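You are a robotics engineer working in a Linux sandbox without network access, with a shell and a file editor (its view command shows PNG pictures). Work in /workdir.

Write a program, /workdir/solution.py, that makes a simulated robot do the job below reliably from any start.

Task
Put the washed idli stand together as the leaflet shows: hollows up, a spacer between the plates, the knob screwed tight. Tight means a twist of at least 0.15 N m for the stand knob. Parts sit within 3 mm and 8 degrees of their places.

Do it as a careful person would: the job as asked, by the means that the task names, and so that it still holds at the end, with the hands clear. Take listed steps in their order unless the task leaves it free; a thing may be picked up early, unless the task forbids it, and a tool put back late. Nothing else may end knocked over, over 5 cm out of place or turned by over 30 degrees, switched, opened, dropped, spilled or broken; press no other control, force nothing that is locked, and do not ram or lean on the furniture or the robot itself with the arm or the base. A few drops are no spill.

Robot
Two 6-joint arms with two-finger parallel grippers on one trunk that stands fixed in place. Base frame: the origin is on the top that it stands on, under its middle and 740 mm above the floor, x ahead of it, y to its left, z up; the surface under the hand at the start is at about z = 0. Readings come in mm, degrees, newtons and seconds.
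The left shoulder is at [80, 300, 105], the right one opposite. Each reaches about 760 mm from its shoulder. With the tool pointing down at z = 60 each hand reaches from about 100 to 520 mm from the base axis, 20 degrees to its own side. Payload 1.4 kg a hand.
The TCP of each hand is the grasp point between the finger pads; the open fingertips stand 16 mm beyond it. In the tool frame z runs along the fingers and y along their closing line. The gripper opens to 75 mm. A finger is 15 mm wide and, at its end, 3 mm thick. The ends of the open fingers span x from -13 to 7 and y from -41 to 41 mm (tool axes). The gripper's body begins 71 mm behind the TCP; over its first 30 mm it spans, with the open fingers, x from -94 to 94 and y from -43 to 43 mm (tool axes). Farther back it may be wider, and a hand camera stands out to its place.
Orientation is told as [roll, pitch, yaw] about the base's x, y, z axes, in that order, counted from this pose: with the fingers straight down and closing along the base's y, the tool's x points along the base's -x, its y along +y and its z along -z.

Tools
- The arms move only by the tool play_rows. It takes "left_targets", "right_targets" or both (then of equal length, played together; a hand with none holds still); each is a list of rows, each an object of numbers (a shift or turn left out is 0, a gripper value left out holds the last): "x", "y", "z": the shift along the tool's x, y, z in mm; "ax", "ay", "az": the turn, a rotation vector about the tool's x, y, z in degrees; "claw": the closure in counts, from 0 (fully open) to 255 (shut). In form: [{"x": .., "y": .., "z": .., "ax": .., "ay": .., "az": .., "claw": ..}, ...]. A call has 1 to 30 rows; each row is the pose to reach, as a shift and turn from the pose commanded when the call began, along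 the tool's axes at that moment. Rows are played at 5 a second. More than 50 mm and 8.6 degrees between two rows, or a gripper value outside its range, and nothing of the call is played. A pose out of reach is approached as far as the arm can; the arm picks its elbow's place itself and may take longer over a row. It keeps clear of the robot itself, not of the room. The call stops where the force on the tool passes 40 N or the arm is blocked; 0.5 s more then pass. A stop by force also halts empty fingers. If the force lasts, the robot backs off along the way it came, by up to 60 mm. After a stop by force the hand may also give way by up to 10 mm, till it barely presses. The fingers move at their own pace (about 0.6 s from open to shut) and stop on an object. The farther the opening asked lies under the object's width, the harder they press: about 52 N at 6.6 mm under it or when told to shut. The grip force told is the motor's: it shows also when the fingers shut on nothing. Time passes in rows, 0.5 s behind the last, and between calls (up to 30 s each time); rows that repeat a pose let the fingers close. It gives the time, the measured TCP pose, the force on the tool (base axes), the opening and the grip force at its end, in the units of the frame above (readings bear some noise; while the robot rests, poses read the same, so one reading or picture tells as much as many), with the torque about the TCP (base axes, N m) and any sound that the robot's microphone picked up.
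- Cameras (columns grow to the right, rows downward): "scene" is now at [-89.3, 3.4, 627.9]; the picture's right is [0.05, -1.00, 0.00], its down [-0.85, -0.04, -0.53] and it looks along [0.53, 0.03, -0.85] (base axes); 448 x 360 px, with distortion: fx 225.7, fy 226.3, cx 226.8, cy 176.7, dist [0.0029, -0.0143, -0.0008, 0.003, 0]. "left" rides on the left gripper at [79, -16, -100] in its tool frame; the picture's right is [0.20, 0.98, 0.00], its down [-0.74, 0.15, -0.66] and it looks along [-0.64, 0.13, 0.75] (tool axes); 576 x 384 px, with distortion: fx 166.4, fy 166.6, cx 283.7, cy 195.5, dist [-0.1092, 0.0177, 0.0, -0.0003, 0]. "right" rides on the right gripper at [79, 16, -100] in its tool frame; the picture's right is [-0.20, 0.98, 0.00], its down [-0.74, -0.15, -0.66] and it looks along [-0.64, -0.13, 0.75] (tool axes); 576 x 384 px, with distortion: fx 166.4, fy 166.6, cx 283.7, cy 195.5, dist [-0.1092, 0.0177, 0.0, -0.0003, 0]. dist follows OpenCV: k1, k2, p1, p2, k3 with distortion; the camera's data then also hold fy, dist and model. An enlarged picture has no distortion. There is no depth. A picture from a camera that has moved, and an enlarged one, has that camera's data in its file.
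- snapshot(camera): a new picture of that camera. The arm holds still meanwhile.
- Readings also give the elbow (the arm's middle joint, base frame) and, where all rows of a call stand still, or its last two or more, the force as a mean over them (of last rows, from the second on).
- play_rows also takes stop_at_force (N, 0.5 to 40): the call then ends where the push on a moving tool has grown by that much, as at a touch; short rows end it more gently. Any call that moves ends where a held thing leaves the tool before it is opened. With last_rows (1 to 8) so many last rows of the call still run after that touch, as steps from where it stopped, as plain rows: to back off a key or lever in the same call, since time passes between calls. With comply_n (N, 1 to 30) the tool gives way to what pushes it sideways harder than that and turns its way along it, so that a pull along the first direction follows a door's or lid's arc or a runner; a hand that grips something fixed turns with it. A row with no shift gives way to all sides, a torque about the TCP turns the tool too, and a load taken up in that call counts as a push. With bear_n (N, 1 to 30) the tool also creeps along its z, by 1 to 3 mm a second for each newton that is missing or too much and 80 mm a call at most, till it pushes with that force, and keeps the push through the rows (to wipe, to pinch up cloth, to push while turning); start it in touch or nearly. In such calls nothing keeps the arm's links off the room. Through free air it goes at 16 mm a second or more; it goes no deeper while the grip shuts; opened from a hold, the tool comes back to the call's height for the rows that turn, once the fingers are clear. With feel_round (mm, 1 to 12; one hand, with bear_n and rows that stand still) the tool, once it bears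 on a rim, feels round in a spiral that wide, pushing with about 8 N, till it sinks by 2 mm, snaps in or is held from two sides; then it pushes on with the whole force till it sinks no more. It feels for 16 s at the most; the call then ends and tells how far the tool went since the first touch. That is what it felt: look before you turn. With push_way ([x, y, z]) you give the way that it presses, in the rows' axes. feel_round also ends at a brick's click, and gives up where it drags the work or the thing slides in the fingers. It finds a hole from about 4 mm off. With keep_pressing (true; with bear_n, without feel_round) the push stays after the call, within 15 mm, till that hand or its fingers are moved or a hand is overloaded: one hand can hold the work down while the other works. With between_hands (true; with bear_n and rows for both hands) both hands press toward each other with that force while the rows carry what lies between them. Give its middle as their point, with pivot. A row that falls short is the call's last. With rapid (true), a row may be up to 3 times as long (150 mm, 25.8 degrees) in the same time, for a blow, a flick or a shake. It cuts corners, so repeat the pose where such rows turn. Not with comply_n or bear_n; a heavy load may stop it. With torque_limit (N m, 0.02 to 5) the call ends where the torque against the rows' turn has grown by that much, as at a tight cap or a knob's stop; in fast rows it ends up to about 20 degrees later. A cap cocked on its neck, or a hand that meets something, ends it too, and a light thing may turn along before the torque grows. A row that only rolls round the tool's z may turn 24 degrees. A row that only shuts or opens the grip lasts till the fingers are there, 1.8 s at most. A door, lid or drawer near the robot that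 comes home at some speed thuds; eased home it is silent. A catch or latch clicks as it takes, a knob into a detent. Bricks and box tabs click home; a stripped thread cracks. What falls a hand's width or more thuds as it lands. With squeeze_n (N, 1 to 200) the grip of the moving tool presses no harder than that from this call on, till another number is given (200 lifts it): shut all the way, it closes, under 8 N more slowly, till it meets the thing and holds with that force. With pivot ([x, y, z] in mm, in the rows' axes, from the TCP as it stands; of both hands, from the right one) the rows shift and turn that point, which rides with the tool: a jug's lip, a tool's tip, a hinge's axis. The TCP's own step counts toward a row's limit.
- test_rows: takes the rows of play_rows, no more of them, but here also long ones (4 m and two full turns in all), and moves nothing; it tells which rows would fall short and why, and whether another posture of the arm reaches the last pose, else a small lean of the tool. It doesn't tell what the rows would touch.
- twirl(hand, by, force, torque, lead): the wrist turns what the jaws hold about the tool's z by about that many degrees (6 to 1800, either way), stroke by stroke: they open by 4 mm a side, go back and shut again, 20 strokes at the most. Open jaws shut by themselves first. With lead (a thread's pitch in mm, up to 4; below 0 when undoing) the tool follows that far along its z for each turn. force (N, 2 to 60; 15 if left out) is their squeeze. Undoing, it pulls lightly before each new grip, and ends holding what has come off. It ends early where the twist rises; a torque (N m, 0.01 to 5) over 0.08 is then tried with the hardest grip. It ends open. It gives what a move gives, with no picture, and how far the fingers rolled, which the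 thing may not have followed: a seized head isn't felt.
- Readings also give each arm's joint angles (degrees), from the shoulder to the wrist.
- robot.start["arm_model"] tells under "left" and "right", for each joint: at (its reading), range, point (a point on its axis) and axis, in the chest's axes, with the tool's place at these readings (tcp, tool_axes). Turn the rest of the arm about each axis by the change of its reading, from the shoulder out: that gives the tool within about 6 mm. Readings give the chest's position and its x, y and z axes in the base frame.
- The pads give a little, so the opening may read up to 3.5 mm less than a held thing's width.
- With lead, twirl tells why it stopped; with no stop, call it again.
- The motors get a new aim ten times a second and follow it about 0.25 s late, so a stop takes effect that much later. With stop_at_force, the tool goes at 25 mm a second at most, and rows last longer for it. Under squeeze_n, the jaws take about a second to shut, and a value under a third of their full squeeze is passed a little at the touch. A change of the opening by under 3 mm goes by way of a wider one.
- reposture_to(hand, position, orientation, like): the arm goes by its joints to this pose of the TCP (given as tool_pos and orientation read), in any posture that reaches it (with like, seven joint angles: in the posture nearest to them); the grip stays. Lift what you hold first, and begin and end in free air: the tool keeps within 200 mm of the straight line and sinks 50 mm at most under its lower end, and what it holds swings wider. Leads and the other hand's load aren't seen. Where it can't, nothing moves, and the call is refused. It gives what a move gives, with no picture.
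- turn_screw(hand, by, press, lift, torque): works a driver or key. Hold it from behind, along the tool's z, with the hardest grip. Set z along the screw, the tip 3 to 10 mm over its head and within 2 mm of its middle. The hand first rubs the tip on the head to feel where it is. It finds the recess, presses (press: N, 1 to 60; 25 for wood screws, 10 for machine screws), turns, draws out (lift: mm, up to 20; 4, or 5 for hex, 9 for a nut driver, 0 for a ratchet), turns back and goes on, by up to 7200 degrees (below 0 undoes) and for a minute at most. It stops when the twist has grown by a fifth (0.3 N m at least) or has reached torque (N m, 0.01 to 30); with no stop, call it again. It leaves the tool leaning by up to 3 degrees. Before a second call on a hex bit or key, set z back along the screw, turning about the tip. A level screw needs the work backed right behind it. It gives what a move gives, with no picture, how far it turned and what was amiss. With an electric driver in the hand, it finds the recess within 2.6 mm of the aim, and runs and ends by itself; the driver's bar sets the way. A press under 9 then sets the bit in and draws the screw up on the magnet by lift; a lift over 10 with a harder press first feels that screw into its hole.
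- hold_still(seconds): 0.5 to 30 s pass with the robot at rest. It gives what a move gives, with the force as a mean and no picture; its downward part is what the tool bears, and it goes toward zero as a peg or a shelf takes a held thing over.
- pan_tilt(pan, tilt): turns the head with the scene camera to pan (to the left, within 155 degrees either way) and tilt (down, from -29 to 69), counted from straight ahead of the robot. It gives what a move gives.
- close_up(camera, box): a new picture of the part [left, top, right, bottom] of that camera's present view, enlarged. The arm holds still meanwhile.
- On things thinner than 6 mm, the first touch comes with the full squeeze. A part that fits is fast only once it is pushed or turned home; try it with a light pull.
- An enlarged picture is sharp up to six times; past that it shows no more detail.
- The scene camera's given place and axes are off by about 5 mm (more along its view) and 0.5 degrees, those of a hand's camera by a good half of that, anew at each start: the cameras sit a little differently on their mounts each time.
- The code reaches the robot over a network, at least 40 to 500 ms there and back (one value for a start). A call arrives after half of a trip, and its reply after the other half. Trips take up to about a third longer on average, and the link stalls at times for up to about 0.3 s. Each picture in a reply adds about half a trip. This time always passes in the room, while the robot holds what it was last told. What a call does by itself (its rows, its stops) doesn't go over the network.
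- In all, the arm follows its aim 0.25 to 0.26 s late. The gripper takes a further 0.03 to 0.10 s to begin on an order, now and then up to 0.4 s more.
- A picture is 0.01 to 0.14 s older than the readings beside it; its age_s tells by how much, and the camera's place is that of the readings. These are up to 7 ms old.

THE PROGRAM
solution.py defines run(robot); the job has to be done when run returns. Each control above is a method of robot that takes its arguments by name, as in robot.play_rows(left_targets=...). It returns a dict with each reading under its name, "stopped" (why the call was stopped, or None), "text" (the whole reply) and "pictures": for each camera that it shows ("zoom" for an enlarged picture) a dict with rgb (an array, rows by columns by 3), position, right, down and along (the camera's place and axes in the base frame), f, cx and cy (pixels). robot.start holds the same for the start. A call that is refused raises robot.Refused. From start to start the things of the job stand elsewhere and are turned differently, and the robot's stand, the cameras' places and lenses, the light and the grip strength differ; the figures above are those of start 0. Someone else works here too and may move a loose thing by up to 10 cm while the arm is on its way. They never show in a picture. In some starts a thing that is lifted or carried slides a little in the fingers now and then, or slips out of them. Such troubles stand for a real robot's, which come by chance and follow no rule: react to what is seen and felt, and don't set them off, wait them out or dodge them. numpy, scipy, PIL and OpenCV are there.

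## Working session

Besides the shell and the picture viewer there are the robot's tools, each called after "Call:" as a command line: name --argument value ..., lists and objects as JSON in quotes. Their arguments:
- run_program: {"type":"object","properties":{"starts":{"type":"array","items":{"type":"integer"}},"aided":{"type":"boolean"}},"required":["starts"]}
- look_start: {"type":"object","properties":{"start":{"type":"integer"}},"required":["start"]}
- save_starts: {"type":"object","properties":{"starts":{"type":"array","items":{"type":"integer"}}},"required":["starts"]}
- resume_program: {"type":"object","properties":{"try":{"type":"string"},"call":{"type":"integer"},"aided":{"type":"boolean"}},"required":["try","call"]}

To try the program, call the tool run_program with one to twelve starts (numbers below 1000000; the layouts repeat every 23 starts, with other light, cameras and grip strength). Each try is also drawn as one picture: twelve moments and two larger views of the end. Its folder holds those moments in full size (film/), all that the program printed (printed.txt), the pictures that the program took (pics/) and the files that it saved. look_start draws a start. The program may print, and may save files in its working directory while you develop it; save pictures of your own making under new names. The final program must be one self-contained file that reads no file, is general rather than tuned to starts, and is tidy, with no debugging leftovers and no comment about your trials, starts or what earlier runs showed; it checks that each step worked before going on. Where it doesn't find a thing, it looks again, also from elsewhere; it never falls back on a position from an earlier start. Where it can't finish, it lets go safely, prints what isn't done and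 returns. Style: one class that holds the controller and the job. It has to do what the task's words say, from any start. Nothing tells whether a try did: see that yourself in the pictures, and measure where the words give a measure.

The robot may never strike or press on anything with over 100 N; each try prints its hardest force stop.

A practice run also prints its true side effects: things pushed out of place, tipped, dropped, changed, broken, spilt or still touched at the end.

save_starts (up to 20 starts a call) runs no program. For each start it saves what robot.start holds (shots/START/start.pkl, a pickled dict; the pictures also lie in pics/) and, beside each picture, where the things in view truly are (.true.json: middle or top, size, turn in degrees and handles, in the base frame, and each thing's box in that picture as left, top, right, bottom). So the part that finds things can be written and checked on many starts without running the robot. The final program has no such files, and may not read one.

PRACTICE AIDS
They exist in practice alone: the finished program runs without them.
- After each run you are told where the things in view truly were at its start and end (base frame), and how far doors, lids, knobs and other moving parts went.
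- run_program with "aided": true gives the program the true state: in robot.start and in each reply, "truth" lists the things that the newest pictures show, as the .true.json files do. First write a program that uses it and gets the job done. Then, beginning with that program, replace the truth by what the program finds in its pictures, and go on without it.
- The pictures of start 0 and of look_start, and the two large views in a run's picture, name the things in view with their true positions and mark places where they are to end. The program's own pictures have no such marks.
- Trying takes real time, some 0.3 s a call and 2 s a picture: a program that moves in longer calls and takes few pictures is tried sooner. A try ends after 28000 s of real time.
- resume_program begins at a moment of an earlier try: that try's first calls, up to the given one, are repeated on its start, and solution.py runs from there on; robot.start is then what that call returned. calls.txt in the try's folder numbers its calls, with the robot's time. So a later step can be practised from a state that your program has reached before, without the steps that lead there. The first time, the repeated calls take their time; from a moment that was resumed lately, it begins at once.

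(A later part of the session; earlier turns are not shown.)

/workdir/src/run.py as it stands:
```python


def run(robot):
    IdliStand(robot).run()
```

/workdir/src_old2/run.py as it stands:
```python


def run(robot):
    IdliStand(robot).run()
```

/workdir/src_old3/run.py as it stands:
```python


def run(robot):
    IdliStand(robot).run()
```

Call:
run_program --starts '[67,75,76,78,79,80,81,82,83,84,85,93]'

```text
start 67: the program ran to its end; ended at 1123 s after 733 calls; force stops 0; side effects: none; picture: runs/026_start67/film.png
truly, at the start (base frame, mm): idli stand foot middle [447.0, -85.0, 65.0], turned -176.0 degrees; idli plate middle [278.0, 281.0, 16.0], turned -80.0 degrees; spacer sleeve middle [407.0, 124.0, 12.0], turned 126.0 degrees; idli plate middle [290.0, -265.0, 16.0], turned -70.0 degrees; spacer sleeve middle [249.0, -513.0, 12.0], turned 167.0 degrees; idli plate middle [416.0, 418.0, 16.0], turned -40.0 degrees; spacer sleeve middle [228.0, 388.0, 16.0], turned 46.0 degrees; idli plate middle [450.0, -375.0, 16.0], turned -30.0 degrees; stand knob middle [474.0, -230.0, 24.0], turned -90.0 degrees; light green tray middle [370.0, -320.0, 6.0], turned -90.0 degrees; green tray middle [347.0, 350.0, 6.0], turned -80.0 degrees; leaflet middle [645.0, 0.0, 133.0], turned -90.0 degrees
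truly, at the end (base frame, mm): idli stand foot middle [440.0, -83.0, 65.0], turned 154.0 degrees; idli plate middle [440.0, -82.0, 85.0], turned -161.0 degrees; spacer sleeve middle [439.0, -83.0, 72.0], turned 71.0 degrees; idli plate middle [440.0, -83.0, 31.0], turned -70.0 degrees; idli plate middle [439.0, -82.0, 112.0], turned -116.0 degrees; idli plate middle [440.0, -82.0, 58.0], turned -25.0 degrees; stand knob middle [440.0, -83.0, 133.0], turned -146.0 degrees
The idli stand is put together and its knob is tight.

start 75: the program ran to its end; ended at 932 s after 738 calls; force stops 0; side effects: none; picture: runs/026_start75/film.png
truly, at the start (base frame, mm): idli stand foot middle [395.0, -74.0, 65.0], turned 87.0 degrees; idli plate middle [237.0, 196.0, 16.0], turned -92.0 degrees; idli plate middle [260.0, -351.0, 16.0], turned -76.0 degrees; spacer sleeve middle [302.0, -176.0, 12.0], turned 52.0 degrees; idli plate middle [400.0, 300.0, 16.0], turned -52.0 degrees; spacer sleeve middle [458.0, 41.0, 12.0], turned 134.0 degrees; idli plate middle [408.0, -477.0, 16.0], turned -36.0 degrees; stand knob middle [446.0, -335.0, 24.0], turned -96.0 degrees; green tray middle [319.0, 248.0, 6.0], turned -92.0 degrees; light green tray middle [334.0, -414.0, 6.0], turned -96.0 degrees; leaflet middle [645.0, -75.0, 133.0], turned -91.0 degrees
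truly, at the end (base frame, mm): idli stand foot middle [397.0, -75.0, 65.0], turned 82.0 degrees; idli plate middle [397.0, -75.0, 58.0], turned -91.0 degrees; idli plate middle [397.0, -75.0, 31.0], turned -45.0 degrees; idli plate middle [397.0, -75.0, 85.0], turned -136.0 degrees; spacer sleeve middle [397.0, -76.0, 45.0], turned 154.0 degrees; idli plate middle [397.0, -76.0, 112.0], turned -1.0 degrees; stand knob middle [397.0, -75.0, 133.0], turned -99.0 degrees
Trying again: the spacer is not between the fingers.
The idli stand is put together and its knob is tight.

start 76: the program ran to its end; ended at 937 s after 650 calls; force stops 0; side effects: none; picture: runs/026_start76/film.png
truly, at the start (base frame, mm): idli stand foot middle [366.0, -127.0, 65.0], turned 126.0 degrees; idli plate middle [258.0, 252.0, 16.0], turned -94.0 degrees; idli plate middle [226.0, -338.0, 16.0], turned -69.0 degrees; spacer sleeve middle [196.0, -524.0, 16.0], turned -28.0 degrees; idli plate middle [426.0, 350.0, 16.0], turned -54.0 degrees; spacer sleeve middle [244.0, 75.0, 12.0], turned -83.0 degrees; idli plate middle [388.0, -446.0, 16.0], turned -29.0 degrees; stand knob middle [409.0, -300.0, 24.0], turned -89.0 degrees; green tray middle [342.0, 301.0, 6.0], turned -94.0 degrees; light green tray middle [307.0, -392.0, 6.0], turned -89.0 degrees; leaflet middle [645.0, -50.0, 133.0], turned -90.0 degrees
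truly, at the end (base frame, mm): idli plate middle [369.0, -127.0, 85.0], turned -134.0 degrees; idli plate middle [369.0, -126.0, 31.0], turned -43.0 degrees; idli plate middle [369.0, -128.0, 112.0], turned -89.0 degrees; idli plate middle [369.0, -127.0, 58.0], turned 2.0 degrees; stand knob middle [369.0, -127.0, 133.0], turned -98.0 degrees
The idli stand is put together and its knob is tight.

start 78: the program ran to its end; ended at 1039 s after 715 calls; force stops 0; side effects: none; picture: runs/026_start78/film.png
truly, at the start (base frame, mm): idli stand foot middle [425.0, 83.0, 65.0], turned 148.0 degrees; idli plate middle [278.0, 455.0, 16.0], turned -88.0 degrees; spacer sleeve middle [471.0, 250.0, 12.0], turned 51.0 degrees; idli plate middle [241.0, -164.0, 16.0], turned -68.0 degrees; spacer sleeve middle [367.0, -90.0, 16.0], turned 6.0 degrees; idli plate middle [435.0, 570.0, 16.0], turned -48.0 degrees; spacer sleeve middle [184.0, 216.0, 12.0], turned -30.0 degrees; idli plate middle [405.0, -268.0, 16.0], turned -28.0 degrees; stand knob middle [424.0, -122.0, 24.0], turned -88.0 degrees; light green tray middle [323.0, -216.0, 6.0], turned -88.0 degrees; green tray middle [357.0, 513.0, 6.0], turned -88.0 degrees; leaflet middle [635.0, 76.0, 133.0], turned -87.0 degrees
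truly, at the end (base frame, mm): idli stand foot middle [426.0, 84.0, 65.0], turned 146.0 degrees; idli plate middle [427.0, 83.0, 85.0], turned -122.0 degrees; spacer sleeve middle [426.0, 83.0, 72.0], turned 30.0 degrees; idli plate middle [427.0, 83.0, 31.0], turned -32.0 degrees; idli plate middle [427.0, 84.0, 112.0], turned -78.0 degrees; idli plate middle [427.0, 83.0, 58.0], turned 13.0 degrees; stand knob middle [426.0, 84.0, 133.0], turned -104.0 degrees
Trying again: the spacer is no longer where it was.
The idli stand is put together and its knob is tight.

start 79: the program ran to its end; ended at 1024 s after 762 calls; force stops 0; side effects: none; picture: runs/026_start79/film.png
truly, at the start (base frame, mm): idli stand foot middle [385.0, 74.0, 65.0], turned 160.0 degrees; idli plate middle [268.0, 315.0, 16.0], turned -93.0 degrees; spacer sleeve middle [293.0, 490.0, 16.0], turned -74.0 degrees; idli plate middle [238.0, -231.0, 16.0], turned -62.0 degrees; spacer sleeve middle [247.0, -414.0, 16.0], turned 27.0 degrees; idli plate middle [519.0, 420.0, 15.0], turned 42.0 degrees; spacer sleeve middle [516.0, 120.0, 12.0], turned -75.0 degrees; idli plate middle [413.0, -316.0, 16.0], turned -22.0 degrees; stand knob middle [415.0, -169.0, 24.0], turned -82.0 degrees; green tray middle [351.0, 365.0, 6.0], turned -93.0 degrees; light green tray middle [325.0, -273.0, 6.0], turned -82.0 degrees; leaflet middle [645.0, 50.0, 133.0], turned -90.0 degrees
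truly, at the end (base frame, mm): idli stand foot middle [387.0, 79.0, 65.0], turned 132.0 degrees; idli plate middle [387.0, 79.0, 31.0], turned -158.0 degrees; spacer sleeve middle [387.0, 79.0, 45.0], turned -174.0 degrees; idli plate middle [387.0, 79.0, 58.0], turned -113.0 degrees; idli plate middle [387.0, 79.0, 85.0], turned -69.0 degrees; spacer sleeve middle [387.0, 80.0, 99.0], turned -83.0 degrees; idli plate middle [388.0, 80.0, 112.0], turned -24.0 degrees; stand knob middle [387.0, 79.0, 133.0], turned -135.0 degrees
Trying again: the right hand was stopped: out of reach.
The idli stand is put together and its knob is tight.

start 80: the program ran to its end; ended at 741 s after 655 calls; force stops 0; side effects: none; picture: runs/026_start80/film.png
truly, at the start (base frame, mm): idli stand foot middle [260.0, -126.0, 65.0], turned -127.0 degrees; idli plate middle [283.0, 130.0, 16.0], turned -91.0 degrees; spacer sleeve middle [214.0, 255.0, 16.0], turned -167.0 degrees; idli plate middle [239.0, -353.0, 16.0], turned -74.0 degrees; spacer sleeve middle [284.0, -658.0, 12.0], turned 31.0 degrees; idli plate middle [446.0, 237.0, 16.0], turned -51.0 degrees; spacer sleeve middle [262.0, 237.0, 16.0], turned -38.0 degrees; idli plate middle [391.0, -474.0, 16.0], turned -34.0 degrees; stand knob middle [425.0, -331.0, 24.0], turned -94.0 degrees; green tray middle [365.0, 183.0, 6.0], turned -91.0 degrees; light green tray middle [315.0, -413.0, 6.0], turned -94.0 degrees; leaflet middle [635.0, -200.0, 133.0], turned -86.0 degrees
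truly, at the end (base frame, mm): idli plate middle [259.0, -125.0, 58.0], turned -79.0 degrees; idli plate middle [260.0, -125.0, 31.0], turned -34.0 degrees; idli plate middle [259.0, -124.0, 112.0], turned -80.0 degrees; spacer sleeve middle [260.0, -125.0, 45.0], turned -47.0 degrees; idli plate middle [259.0, -124.0, 85.0], turned 56.0 degrees; stand knob middle [260.0, -124.0, 133.0], turned -80.0 degrees
The idli stand is put together and its knob is tight.

start 81: the program ran to its end; ended at 752 s after 705 calls; force stops 0; side effects: none; picture: runs/026_start81/film.png
truly, at the start (base frame, mm): idli stand foot middle [185.0, -63.0, 65.0], turned -138.0 degrees; idli plate middle [271.0, 207.0, 16.0], turned -85.0 degrees; spacer sleeve middle [196.0, 341.0, 16.0], turned -131.0 degrees; idli plate middle [241.0, -313.0, 16.0], turned -57.0 degrees; spacer sleeve middle [225.0, -454.0, 16.0], turned 112.0 degrees; idli plate middle [420.0, 330.0, 16.0], turned -45.0 degrees; spacer sleeve middle [237.0, 359.0, 16.0], turned 86.0 degrees; idli plate middle [422.0, -384.0, 16.0], turned -17.0 degrees; stand knob middle [406.0, -230.0, 24.0], turned 69.0 degrees; green tray middle [345.0, 268.0, 6.0], turned -85.0 degrees; light green tray middle [332.0, -349.0, 6.0], turned -77.0 degrees; leaflet middle [645.0, -50.0, 133.0], turned -90.0 degrees
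truly, at the end (base frame, mm): idli plate middle [183.0, -64.0, 58.0], turned -150.0 degrees; idli plate middle [183.0, -64.0, 31.0], turned -14.0 degrees; idli plate middle [182.0, -64.0, 112.0], turned -150.0 degrees; spacer sleeve middle [182.0, -64.0, 99.0], turned -34.0 degrees; idli plate middle [182.0, -64.0, 85.0], turned 75.0 degrees; stand knob middle [183.0, -64.0, 133.0], turned 77.0 degrees
Trying again: the spacer is no longer where it was.
The idli stand is put together and its knob is tight.

start 82: the program ran to its end; ended at 771 s after 695 calls; force stops 0; side effects: none; picture: runs/026_start82/film.png
truly, at the start (base frame, mm): idli stand foot middle [273.0, -122.0, 65.0], turned 104.0 degrees; idli plate middle [266.0, 180.0, 16.0], turned -91.0 degrees; spacer sleeve middle [232.0, 47.0, 12.0], turned 2.0 degrees; idli plate middle [264.0, -398.0, 16.0], turned -64.0 degrees; spacer sleeve middle [205.0, -570.0, 16.0], turned 34.0 degrees; idli plate middle [428.0, 288.0, 16.0], turned -51.0 degrees; spacer sleeve middle [449.0, 16.0, 12.0], turned -98.0 degrees; idli plate middle [434.0, -492.0, 16.0], turned -24.0 degrees; stand knob middle [444.0, -345.0, 24.0], turned -84.0 degrees; green tray middle [347.0, 234.0, 6.0], turned -91.0 degrees; light green tray middle [349.0, -445.0, 6.0], turned -84.0 degrees; leaflet middle [650.0, -107.0, 133.0], turned -91.0 degrees
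truly, at the end (base frame, mm): idli plate middle [271.0, -122.0, 58.0], turned -146.0 degrees; idli plate middle [271.0, -122.0, 31.0], turned -11.0 degrees; idli plate middle [270.0, -122.0, 112.0], turned -147.0 degrees; spacer sleeve middle [270.0, -122.0, 99.0], turned -104.0 degrees; idli plate middle [270.0, -122.0, 85.0], turned -11.0 degrees; stand knob middle [271.0, -123.0, 133.0], turned -83.0 degrees
The idli stand is put together and its knob is tight.

start 83: the program ran to its end; ended at 919 s after 700 calls; force stops 0; side effects: none; picture: runs/026_start83/film.png
truly, at the start (base frame, mm): idli stand foot middle [225.0, 72.0, 65.0], turned -46.0 degrees; idli plate middle [240.0, 365.0, 16.0], turned -90.0 degrees; spacer sleeve middle [123.0, 504.0, 12.0], turned 37.0 degrees; idli plate middle [239.0, -171.0, 16.0], turned -70.0 degrees; spacer sleeve middle [187.0, -348.0, 16.0], turned -139.0 degrees; idli plate middle [400.0, 475.0, 16.0], turned -50.0 degrees; spacer sleeve middle [336.0, 214.0, 12.0], turned 30.0 degrees; idli plate middle [399.0, -281.0, 16.0], turned -30.0 degrees; stand knob middle [423.0, -136.0, 24.0], turned -90.0 degrees; light green tray middle [319.0, -226.0, 6.0], turned -90.0 degrees; green tray middle [320.0, 420.0, 6.0], turned -90.0 degrees; leaflet middle [595.0, 100.0, 133.0], turned -90.0 degrees
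truly, at the end (base frame, mm): idli plate middle [228.0, 72.0, 58.0], turned 154.0 degrees; idli plate middle [228.0, 72.0, 31.0], turned -71.0 degrees; idli plate middle [228.0, 72.0, 112.0], turned -117.0 degrees; spacer sleeve middle [228.0, 72.0, 72.0], turned -12.0 degrees; idli plate middle [228.0, 72.0, 85.0], turned 18.0 degrees; stand knob middle [227.0, 72.0, 133.0], turned -97.0 degrees
The idli stand is put together and its knob is tight.

start 84: the program ran to its end; ended at 930 s after 675 calls; force stops 0; side effects: none; picture: runs/026_start84/film.png
truly, at the start (base frame, mm): idli stand foot middle [261.0, -92.0, 65.0], turned 38.0 degrees; idli plate middle [277.0, 174.0, 16.0], turned -87.0 degrees; spacer sleeve middle [210.0, 316.0, 16.0], turned -24.0 degrees; idli plate middle [272.0, -307.0, 16.0], turned -69.0 degrees; spacer sleeve middle [127.0, -450.0, 12.0], turned -121.0 degrees; idli plate middle [432.0, 291.0, 16.0], turned -47.0 degrees; spacer sleeve middle [433.0, 439.0, 12.0], turned 56.0 degrees; idli plate middle [433.0, -416.0, 16.0], turned -29.0 degrees; stand knob middle [474.0, -252.0, 24.0], turned 139.0 degrees; green tray middle [355.0, 232.0, 6.0], turned -87.0 degrees; light green tray middle [353.0, -362.0, 6.0], turned -89.0 degrees; leaflet middle [645.0, -50.0, 133.0], turned -90.0 degrees
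truly, at the end (base frame, mm): idli plate middle [259.0, -92.0, 58.0], turned -80.0 degrees; idli plate middle [260.0, -92.0, 31.0], turned -35.0 degrees; idli plate middle [259.0, -91.0, 112.0], turned -81.0 degrees; spacer sleeve middle [259.0, -91.0, 99.0], turned -36.0 degrees; idli plate middle [259.0, -92.0, 85.0], turned 55.0 degrees; stand knob middle [260.0, -92.0, 133.0], turned 145.0 degrees
The idli stand is put together and its knob is tight.

start 85: the program ran to its end; ended at 867 s after 700 calls; force stops 0; side effects: none; picture: runs/026_start85/film.png
truly, at the start (base frame, mm): idli stand foot middle [169.0, 30.0, 65.0], turned -84.0 degrees; idli plate middle [230.0, 246.0, 16.0], turned -90.0 degrees; spacer sleeve middle [333.0, 546.0, 12.0], turned -148.0 degrees; idli plate middle [231.0, -256.0, 16.0], turned -76.0 degrees; spacer sleeve middle [257.0, -125.0, 12.0], turned 162.0 degrees; idli plate middle [390.0, 356.0, 16.0], turned -50.0 degrees; spacer sleeve middle [299.0, 114.0, 12.0], turned 140.0 degrees; idli plate middle [377.0, -383.0, 16.0], turned -36.0 degrees; stand knob middle [403.0, -222.0, 24.0], turned -108.0 degrees; green tray middle [310.0, 301.0, 6.0], turned -90.0 degrees; light green tray middle [304.0, -319.0, 6.0], turned -96.0 degrees; leaflet middle [596.0, -11.0, 133.0], turned -90.0 degrees
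truly, at the end (base frame, mm): idli plate middle [170.0, 30.0, 31.0], turned -127.0 degrees; spacer sleeve middle [171.0, 30.0, 99.0], turned 59.0 degrees; idli plate middle [171.0, 30.0, 58.0], turned -83.0 degrees; idli plate middle [171.0, 30.0, 85.0], turned -128.0 degrees; spacer sleeve middle [171.0, 31.0, 45.0], turned 146.0 degrees; idli plate middle [171.0, 30.0, 112.0], turned 7.0 degrees; stand knob middle [170.0, 31.0, 133.0], turned -80.0 degrees
The idli stand is put together and its knob is tight.

start 93: the program ran to its end; ended at 854 s after 698 calls; force stops 0; side effects: none; picture: runs/026_start93/film.png
truly, at the start (base frame, mm): idli stand foot middle [304.0, -78.0, 65.0], turned -155.0 degrees; idli plate middle [290.0, 215.0, 16.0], turned -90.0 degrees; idli plate middle [260.0, -300.0, 16.0], turned -67.0 degrees; spacer sleeve middle [207.0, -486.0, 16.0], turned -87.0 degrees; idli plate middle [450.0, 325.0, 16.0], turned -50.0 degrees; spacer sleeve middle [251.0, 89.0, 12.0], turned -159.0 degrees; idli plate middle [426.0, -402.0, 16.0], turned -27.0 degrees; stand knob middle [442.0, -256.0, 24.0], turned -87.0 degrees; green tray middle [370.0, 270.0, 6.0], turned -90.0 degrees; light green tray middle [343.0, -351.0, 6.0], turned -87.0 degrees; leaflet middle [651.0, -71.0, 133.0], turned -89.0 degrees
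truly, at the end (base frame, mm): idli plate middle [309.0, -76.0, 58.0], turned -168.0 degrees; idli plate middle [309.0, -76.0, 31.0], turned -33.0 degrees; idli plate middle [309.0, -75.0, 112.0], turned -78.0 degrees; idli plate middle [309.0, -75.0, 85.0], turned 57.0 degrees; stand knob middle [308.0, -75.0, 133.0], turned -89.0 degrees
Trying again: the spacer is no longer where it was.
The idli stand is put together and its knob is tight.
```

```bash
cd /workdir && ls && wc -l src/*.py && cat build.sh
```

```text
__pycache__
an2.py
an3.py
an4.py
an5.py
an6.py
an7.py
build.sh
dbg.py
dry.py
ed.py
exp.py
exp1.py
exp10.py
exp11.py
exp2.py
exp3.py
exp4.py
exp5.py
exp6.py
exp7.py
exp8.py
exp9.py
exp_res.py
geo.py
lay.pkl
lay.py
lib.py
ls_log.py
mkres.py
mont.py
mos.py
off.py
p1.py
pan.py
par.sh
pics
runs
shots
solution.py
src
src_old1
src_old2
src_old3
start0
t1.py
t10.py
t11.py
t12.py
t13.py
t2.py
t20.py
t21.py
t22.py
t23.py
t24.py
t25.py
t26.py
t27.py
t28.py
t29.py
t3.py
t30.py
t31.py
t32.py
t4.py
t5.py
t6.py
t7.py
t8.py
t9.py
v
zooms.pkl
   197 src/a_geom.py
   216 src/b_arm.py
    52 src/base.py
   136 src/c_plan.py
   155 src/d_plate.py
    46 src/dev.py
   106 src/e_shape.py
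   193 src/f_survey.py
   214 src/g_plan.py
   224 src/h_carry.py
   126 src/i_screw.py
   158 src/j_job.py
    37 src/kin.py
     4 src/run.py
  1864 total
#!/bin/sh
cd /workdir; if [ -n "$1" ]; then cat src/[a-z]_*.py src/dev.py "$1" > solution.py; else cat src/[a-z]_*.py src/run.py > solution.py; fi; python3 -m py_compile solution.py
```

```bash
cd /workdir && cat src/i_screw.py && grep -h "tighten\|slack\|run_down" runs/026_start67/notes.txt runs/026_start79/notes.txt | cut -c1-260 | head -80
```

```text
    # ---- screwing the knob ----

    def wrench(self, heading, tilt, lower=0.0):
        """The tool's pose that has the top of the stand between the fingers: the knob once it is on, else the rod."""
        axes = attitude(heading, tilt)
        knob = self.top_deck() + self.slack + BELOW['knob'] + HOLD['knob']
        return pose(self.foot + ((knob if len(self.stack) == len(ORDER) else ROD_TOP - 5.5) - lower) * UP - axes @ PAD, axes)

    def plan_strokes(self):
        """The hand and its tilt for turning the knob, and the headings at which a stroke begins and ends."""
        options, obstacles = [], self.obstacles([self.foot])
        for hand, tilt in product(HANDS, (22, 30, 38)):
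            middle, hull = self.bearing(hand, self.foot), self.hull(hand, 50)
            ends = []
            for way in (1, -1):
                headings = middle + way * np.arange(0, 63, 6.2)
                ends.append([middle, *takewhile(
                    lambda heading: self.ease(hand, self.wrench(heading, tilt), 14, hull, obstacles) > -np.inf, headings)][-1])
            options.append((ends[0] - ends[1] - tilt - apart(self.foot, self.links[hand]['point'][0]) / 10, hand, tilt, *ends))
        for _, hand, tilt, first, last in sorted(options, reverse=True):
            allowed = [heading for heading in np.linspace(first, last, 9) if self.allows(hand, self.wrench(heading, tilt))]
            if allowed and allowed[0] - allowed[-1] > 25:
                return hand, tilt, allowed[0], allowed[-1]
        raise Unfinished('no arm has room to turn the knob')

    def follow_stand(self, hand):
        """Measures the stand's place anew. Returns how far the stand has turned since the last look."""
        before = self.top_plate()
        if not self.locate_stand(hand) and not self.locate_stand('scene'):
            raise Mishap('the stand is no longer where it was')
        return abs(yaw_of(inv(before) @ self.top_plate()))

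    def arc(self, hand, tilt, start, end, lower=0.0):
        """Postures that swing the hand about the rod from one heading to another."""
        count = int(abs(end - start) / 7.5) + 1
        postures = [self.joints(hand)]
        for part in np.arange(1, count + 1) / count:
            postures.append(self.solve(hand, self.wrench(start + (end - start) * part, tilt, lower * part), postures[-1], -1))
            if postures[-1] is None:
                raise Mishap(f'the {hand} arm cannot follow the knob')
        return postures[1:]

    def heading(self, hand, near):
        across = self.tool(hand)[:3, 1]
        return near + wrap(np.degrees(np.arctan2(-across[0], across[1])) - near, 360)

    def grasp_knob(self, hand, tilt, heading, squeeze):
        """Swings the open fingers round to this heading, centres them on the knob and shuts them."""
        self.claw(hand, WIDTH['knob'] + 13)
        if self.play(hand, self.arc(hand, tilt, self.heading(hand, heading), heading)):
            raise Mishap(f'the {hand} hand was stopped at the knob')
        self.follow_stand(hand)
        self.settle(hand, self.wrench(heading, tilt), within=1.0, tries=3)
        self.claw(hand, 0, squeeze_n=squeeze)
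        if not self.holds(hand, 'knob'):
            raise Mishap('the fingers missed the knob')

    def tighten(self, hand, tilt, first, last, press):
        """Twists the knob while pressing the stand onto the counter. Returns the twist reached, in N m."""
        def pressed(joints, force):
            torques = np.degrees(self.jacobian(hand, joints)[2]) / 1000 * -force
            return joints + np.degrees(torques / STIFFNESS)

        self.grasp_knob(hand, tilt, first, 200)
        postures = [self.joints(hand), *self.arc(hand, tilt, first, last)]
        loaded = [pressed(postures[0], force) for force in np.linspace(0, press, 7)]
        stopped = self.play(hand, loaded[1:])
        idle, twist, followed, joints = self.reading[hand + '_torque'][2], 0.0, 0.0, postures[0]
        for ahead in postures[1:]:
            if stopped or twist > TWIST or followed > 4:
                break
            stopped = self.play(hand, [pressed(ahead, press)] * 2, since=pressed(joints, press))
            joints = ahead
            twist = max(twist, self.reading[hand + '_torque'][2] - idle)
            followed += self.follow_stand(hand)
        if not stopped:
            self.play(hand, [pressed(joints, force) for force in np.linspace(press, 0, 5)[1:]], since=pressed(joints, press))
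        self.claw(hand, WIDTH['knob'] + 13)
        return twist

    def run_down(self, hand, tilt, first, last):
        """Turns the knob, stroke by stroke with a light grip, until it bears on the top plate or sticks."""
        stops = 0
        for _ in range(int(360 * (self.slack / PITCH + 4) / (first - last))):
            self.grasp_knob(hand, tilt, first, 12)
            sink = PITCH * (first - last) / 360 + (3 if self.slack > KNOB_PLAY - 1 else 0)
            stopped = self.play(hand, self.arc(hand, tilt, first, last, sink), torque_limit=0.12)
            followed = self.follow_stand(hand)
            self.slack = max(0.0, self.slack - PITCH * (first - self.heading(hand, last) - followed) / 360)
            stops = stops + 1 if stopped or followed > 12 else 0
            if stops and self.slack < 3 or stops >= 3:
                return
        raise Mishap('the knob does not come down')

    def measure_slack(self):
        for hand in HANDS:
            self.park(hand)
        slack = self.knob_slack()
        if slack is None:
            raise Mishap('the knob cannot be made out on the rod')
        self.slack = float(np.clip(slack, 0, KNOB_PLAY))

    def screw(self):
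        """Screws the knob down and tightens it."""
        self.measure_slack()
        hand, tilt, first, last = self.plan_strokes()
        middle = float(np.clip(self.bearing(hand, self.foot), last + 28, max(first - 28, last + 28)))
        self.claw(hand, WIDTH['knob'] + 13)
        self.fly(hand, shifted(self.wrench(middle, tilt), 28 * UP))
        self.follow_stand(hand)
        self.reach(hand, self.wrench(middle, tilt), stride=5, stop_at_force=14)
        for press in (15, 15, 20, 26):
            self.run_down(hand, tilt, first, last)
            if self.slack > KNOB_PLAY - 2:
                self.grasp_knob(hand, tilt, last, 25)
                self.play(hand, self.arc(hand, tilt, last, first), torque_limit=0.3)
                raise Mishap('the knob sticks at the top of the thread')
            if self.tighten(hand, tilt, min(first, middle + 28), max(last, middle - 28), press) > 0.22:
                break
        else:
            raise Mishap('the knob does not get tight')
        self.line(hand, shifted(self.tool(hand), 25 * UP))
        self.measure_slack()
        if self.slack > 3:
            raise Mishap('the knob is not down on the top plate')
        self.tight = True
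498 674s knob_slack
500 674s   = knob_slack 8.93
500 674s knob_slack
502 674s   = knob_slack 8.74
515 688s     knob slack 7.6 turned 0.2 [442.8 -80.7  -0.2] F [1.7, 0.0, 1.6] T [0.03, 0.04, 0.02] op 47.2
516 691s run_down right 38 91.68 -32.32
519 695s     knob slack 7.6 turned 0.2 [443.7 -82.4  -0.1] F [-3.2, -0.9, -1.3] T [0.01, 0.0, -0.07] op 47.2
524 706s     knob slack 7.6 turned 0.0 [443.7 -82.2  -0.6] F [1.7, 1.5, 1.3] T [-0.06, 0.16, 0.12] op 33.0
527 713s     knob slack 7.2 turned 0.0 [443.5 -82.5  -0. ] F [-5.5, -0.9, -3.5] T [0.01, -0.06, -0.05] op 46.6
531 724s     knob slack 7.2 turned 0.0 [443.8 -81.9  -0.6] F [-2.1, -2.6, 0.7] T [-0.01, 0.0, 0.03] op 32.7
534 730s     knob slack 6.7 turned 0.0 [443.8 -82.4  -0.2] F [-1.6, 0.3, -0.8] T [-0.05, 0.01, -0.02] op 46.8
537 739s     knob slack 6.7 turned 0.0 [443.8 -82.4  -0.8] F [-3.1, -3.3, 0.6] T [0.0, 0.03, 0.06] op 32.6
540 746s     knob slack 6.3 turned 0.1 [443.7 -82.2  -0.1] F [-3.6, -0.1, -1.8] T [-0.07, -0.03, -0.03] op 46.5
545 757s     knob slack 6.3 turned 0.0 [443.8 -82.   -0.5] F [-2.4, -3.6, 0.2] T [0.09, -0.08, 0.05] op 32.6
548 764s     knob slack 5.9 turned 0.0 [443.8 -82.3  -0.3] F [-5.5, -1.1, -3.1] T [0.01, -0.03, 0.0] op 46.4
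552 774s     knob slack 5.9 turned 0.2 [444.3 -83.1  -0.7] F [-3.5, -1.8, -0.4] T [0.01, -0.01, 0.03] op 33.2
555 782s     knob slack 5.5 turned 0.2 [443.5 -82.1  -0.2] F [0.0, -0.2, 0.4] T [0.05, -0.01, -0.06] op 46.9
560 793s     knob slack 5.5 turned 0.1 [443.7 -81.7  -0.5] F [-2.3, -3.0, 0.3] T [0.04, -0.03, 0.04] op 32.9
563 800s     knob slack 5.0 turned 0.1 [443.7 -82.4  -0.2] F [-2.8, -0.1, -1.3] T [-0.04, -0.02, -0.05] op 47.0
567 811s     knob slack 5.0 turned 0.0 [443.6 -81.6  -0.6] F [-0.8, -2.6, -0.5] T [-0.11, 0.13, 0.07] op 33.0
570 818s     knob slack 4.6 turned 0.1 [443.7 -82.1  -0. ] F [-2.8, 0.6, -1.4] T [0.0, 0.01, -0.03] op 46.6
574 828s     knob slack 4.6 turned 0.0 [443.6 -81.9  -0.6] F [-1.9, -2.4, -0.1] T [-0.12, 0.11, 0.05] op 32.5
577 834s     knob slack 4.2 turned 0.0 [443.9 -82.5  -0.1] F [-0.9, 0.3, -0.6] T [-0.01, -0.06, -0.01] op 46.6
583 846s     knob slack 4.2 turned 0.0 [444.  -82.2  -0.7] F [-3.0, -3.5, -0.2] T [-0.04, -0.04, 0.02] op 32.7
586 854s     knob slack 3.7 turned 0.0 [443.9 -82.4  -0.2] F [1.9, 1.0, 0.8] T [-0.05, 0.03, -0.03] op 46.8
591 864s     knob slack 3.7 turned 0.0 [443.8 -82.2  -0.6] F [-2.5, -2.2, 0.0] T [-0.08, 0.02, 0.05] op 32.7
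594 871s     knob slack 3.3 turned 0.1 [443.5 -81.8  -0.3] F [-4.9, -0.4, -2.6] T [0.04, -0.02, -0.02] op 46.8
598 881s     knob slack 3.3 turned 0.1 [443.9 -82.   -0.7] F [1.8, 2.3, 2.4] T [-0.08, 0.07, -0.02] op 32.6
601 888s     knob slack 2.9 turned 0.0 [443.9 -82.2  -0.2] F [-4.0, -0.4, -1.8] T [-0.03, -0.03, -0.03] op 46.7
604 897s     knob slack 2.9 turned 0.1 [443.7 -81.9  -0.7] F [2.5, 1.6, 1.4] T [0.13, 0.02, 0.02] op 32.8
607 904s     knob slack 2.4 turned 0.0 [443.6 -82.1  -0.2] F [4.2, 1.3, 2.1] T [0.02, 0.1, 0.0] op 46.8
612 914s     knob slack 2.4 turned 0.2 [443.9 -81.7  -0.4] F [-0.8, -2.3, -0.9] T [-0.05, 0.1, 0.04] op 32.8
615 922s     knob slack 2.0 turned 0.1 [443.7 -82.1  -0.2] F [-4.9, -1.5, -2.9] T [0.06, -0.04, 0.0] op 46.7
620 932s     knob slack 2.0 turned 0.1 [444.  -81.6  -0.4] F [-1.0, -2.1, 0.5] T [-0.04, 0.02, 0.06] op 32.7
623 940s     knob slack 1.6 turned 0.1 [444.  -82.1  -0.4] F [-3.3, -0.4, -1.5] T [-0.03, -0.01, -0.03] op 46.5
628 950s     knob slack 1.6 turned 0.0 [444.  -81.4  -0.1] F [-1.0, -2.9, 0.2] T [0.0, 0.04, 0.01] op 32.7
631 958s     knob slack 1.2 turned 0.0 [444.  -82.2  -0.1] F [-1.1, 0.2, 0.6] T [0.01, -0.02, -0.03] op 46.8
635 967s     knob slack 1.2 turned 0.2 [444.  -82.2  -0.7] F [0.4, 0.1, 0.4] T [-0.1, 0.1, 0.01] op 32.8
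638 974s     knob slack 0.7 turned 0.2 [443.8 -82.3  -0.3] F [-1.3, 1.1, -1.5] T [-0.02, -0.07, -0.04] op 46.9
642 984s     knob slack 0.7 turned 0.2 [444.  -82.   -0.3] F [-2.7, -2.9, -0.2] T [-0.08, 0.03, 0.04] op 32.5
645 991s     knob slack 0.3 turned 0.2 [444.  -82.2  -0.2] F [-3.8, 0.5, -1.5] T [-0.03, -0.01, -0.07] op 46.6
649 1001s     knob slack 0.3 turned 0.8 [443.8 -81.2  -0.2] F [0.7, -0.8, 0.3] T [0.04, 0.04, 0.02] op 32.6
649 1001s tighten right 38 57.68 1.68 15
652 1005s     knob slack 0.1 turned 0.1 [443.8 -82.1  -0.1] F [2.5, -0.2, 0.8] T [0.01, 0.0, 0.03] op 46.8
658 1014s     knob slack 0.1 turned 0.1 [441.9 -83.8  -3.7] F [-0.9, -0.4, 14.6] T [-0.15, -0.32, 0.11] op 31.6
660 1016s     knob slack 0.1 turned 0.0 [441.4 -83.5  -3.6] F [-0.8, 0.8, 12.1] T [0.01, -0.1, 0.04] op 31.6
662 1018s     knob slack 0.1 turned 0.0 [441.1 -83.   -3.8] F [-0.9, -1.5, 14.7] T [0.08, -0.13, 0.16] op 31.6
664 1020s     knob slack 0.1 turned 0.1 [441.1 -83.1  -3.7] F [-0.3, -1.6, 12.8] T [0.06, -0.18, 0.17] op 31.6
666 1022s     knob slack 0.1 turned 0.2 [441.2 -83.1  -3.8] F [-0.8, -0.1, 14.5] T [-0.03, -0.15, 0.26] op 31.6
668 1025s     knob slack 0.1 turned 4.3 [440.1 -82.2  -3.7] F [-2.6, -0.9, 13.7] T [0.01, -0.2, 0.28] op 31.6
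670 1029s   = tighten 0.19
670 1029s run_down right 38 91.68 -32.32
673 1033s     knob slack 0.1 turned 1.0 [443.1 -81.3  -0.3] F [-3.3, -0.4, -1.5] T [-0.03, -0.01, -0.01] op 47.0
677 1039s     knob slack 0.1 turned 0.9 [442.8 -80.2  -0.5] F [-1.8, -0.2, -0.4] T [0.02, 0.03, -0.07] op 32.7
677 1039s tighten right 38 57.68 1.68 15
680 1043s     knob slack 0.1 turned 0.1 [442.4 -79.6  -0.1] F [4.2, 1.2, 1.4] T [0.02, 0.03, 0.02] op 46.6
686 1052s     knob slack 0.1 turned 3.3 [439.3 -81.9  -3.6] F [-1.2, -1.5, 14.1] T [0.04, -0.04, 0.36] op 32.1
688 1054s     knob slack 0.1 turned 5.2 [437.4 -81.1  -3.6] F [0.3, -1.6, 14.3] T [0.06, -0.1, 0.3] op 32.1
690 1058s   = tighten 0.22
690 1058s run_down right 38 91.68 -32.32
693 1062s     knob slack 0.1 turned 0.5 [440.2 -80.4  -0.4] F [-4.4, -1.4, -2.4] T [-0.01, -0.04, -0.04] op 47.4
697 1068s     knob slack 0.1 turned 3.0 [439.8 -79.4  -0.1] F [-0.9, -1.1, 0.5] T [0.03, 0.14, -0.03] op 32.9
697 1068s tighten right 38 57.68 1.68 20
700 1072s     knob slack 0.1 turned 0.0 [440.  -79.5  -0.1] F [3.6, 0.4, 1.6] T [-0.01, 0.04, 0.01] op 46.8
707 1082s     knob slack 0.1 turned 2.2 [435.5 -82.5  -6.4] F [-1.1, -0.8, 18.8] T [0.06, -0.07, 0.3] op 31.9
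709 1084s     knob slack 0.1 turned 5.4 [434.3 -81.7  -6.7] F [-0.5, -0.3, 20.4] T [0.01, -0.19, 0.26] op 31.9
711 1088s   = tighten 0.20
711 1088s run_down right 38 91.68 -32.32
714 1092s     knob slack 0.1 turned 0.7 [439.1 -79.2  -0.6] F [-2.7, 0.3, -1.3] T [0.0, -0.03, -0.03] op 47.1
718 1098s     knob slack 0.1 turned 2.0 [439.6 -78.6  -0.3] F [4.7, 1.7, -0.3] T [-0.05, 0.07, -0.05] op 33.0
718 1098s tighten right 38 57.68 1.68 26
721 1103s     knob slack 0.1 turned 0.2 [438.8 -77.1  -0. ] F [4.0, 0.4, 1.9] T [0.0, 0.07, 0.02] op 46.9
727 1110s     knob slack 0.1 turned 5.0 [437.5 -78.8  -0.2] F [2.1, -1.5, 21.8] T [0.26, 0.07, 0.28] op 32.2
729 1115s   = tighten 0.25
732 1121s knob_slack
734 1121s   = knob_slack 0.93
534 631s knob_slack
536 631s   = knob_slack 8.33
536 631s knob_slack
538 631s   = knob_slack 8.33
```

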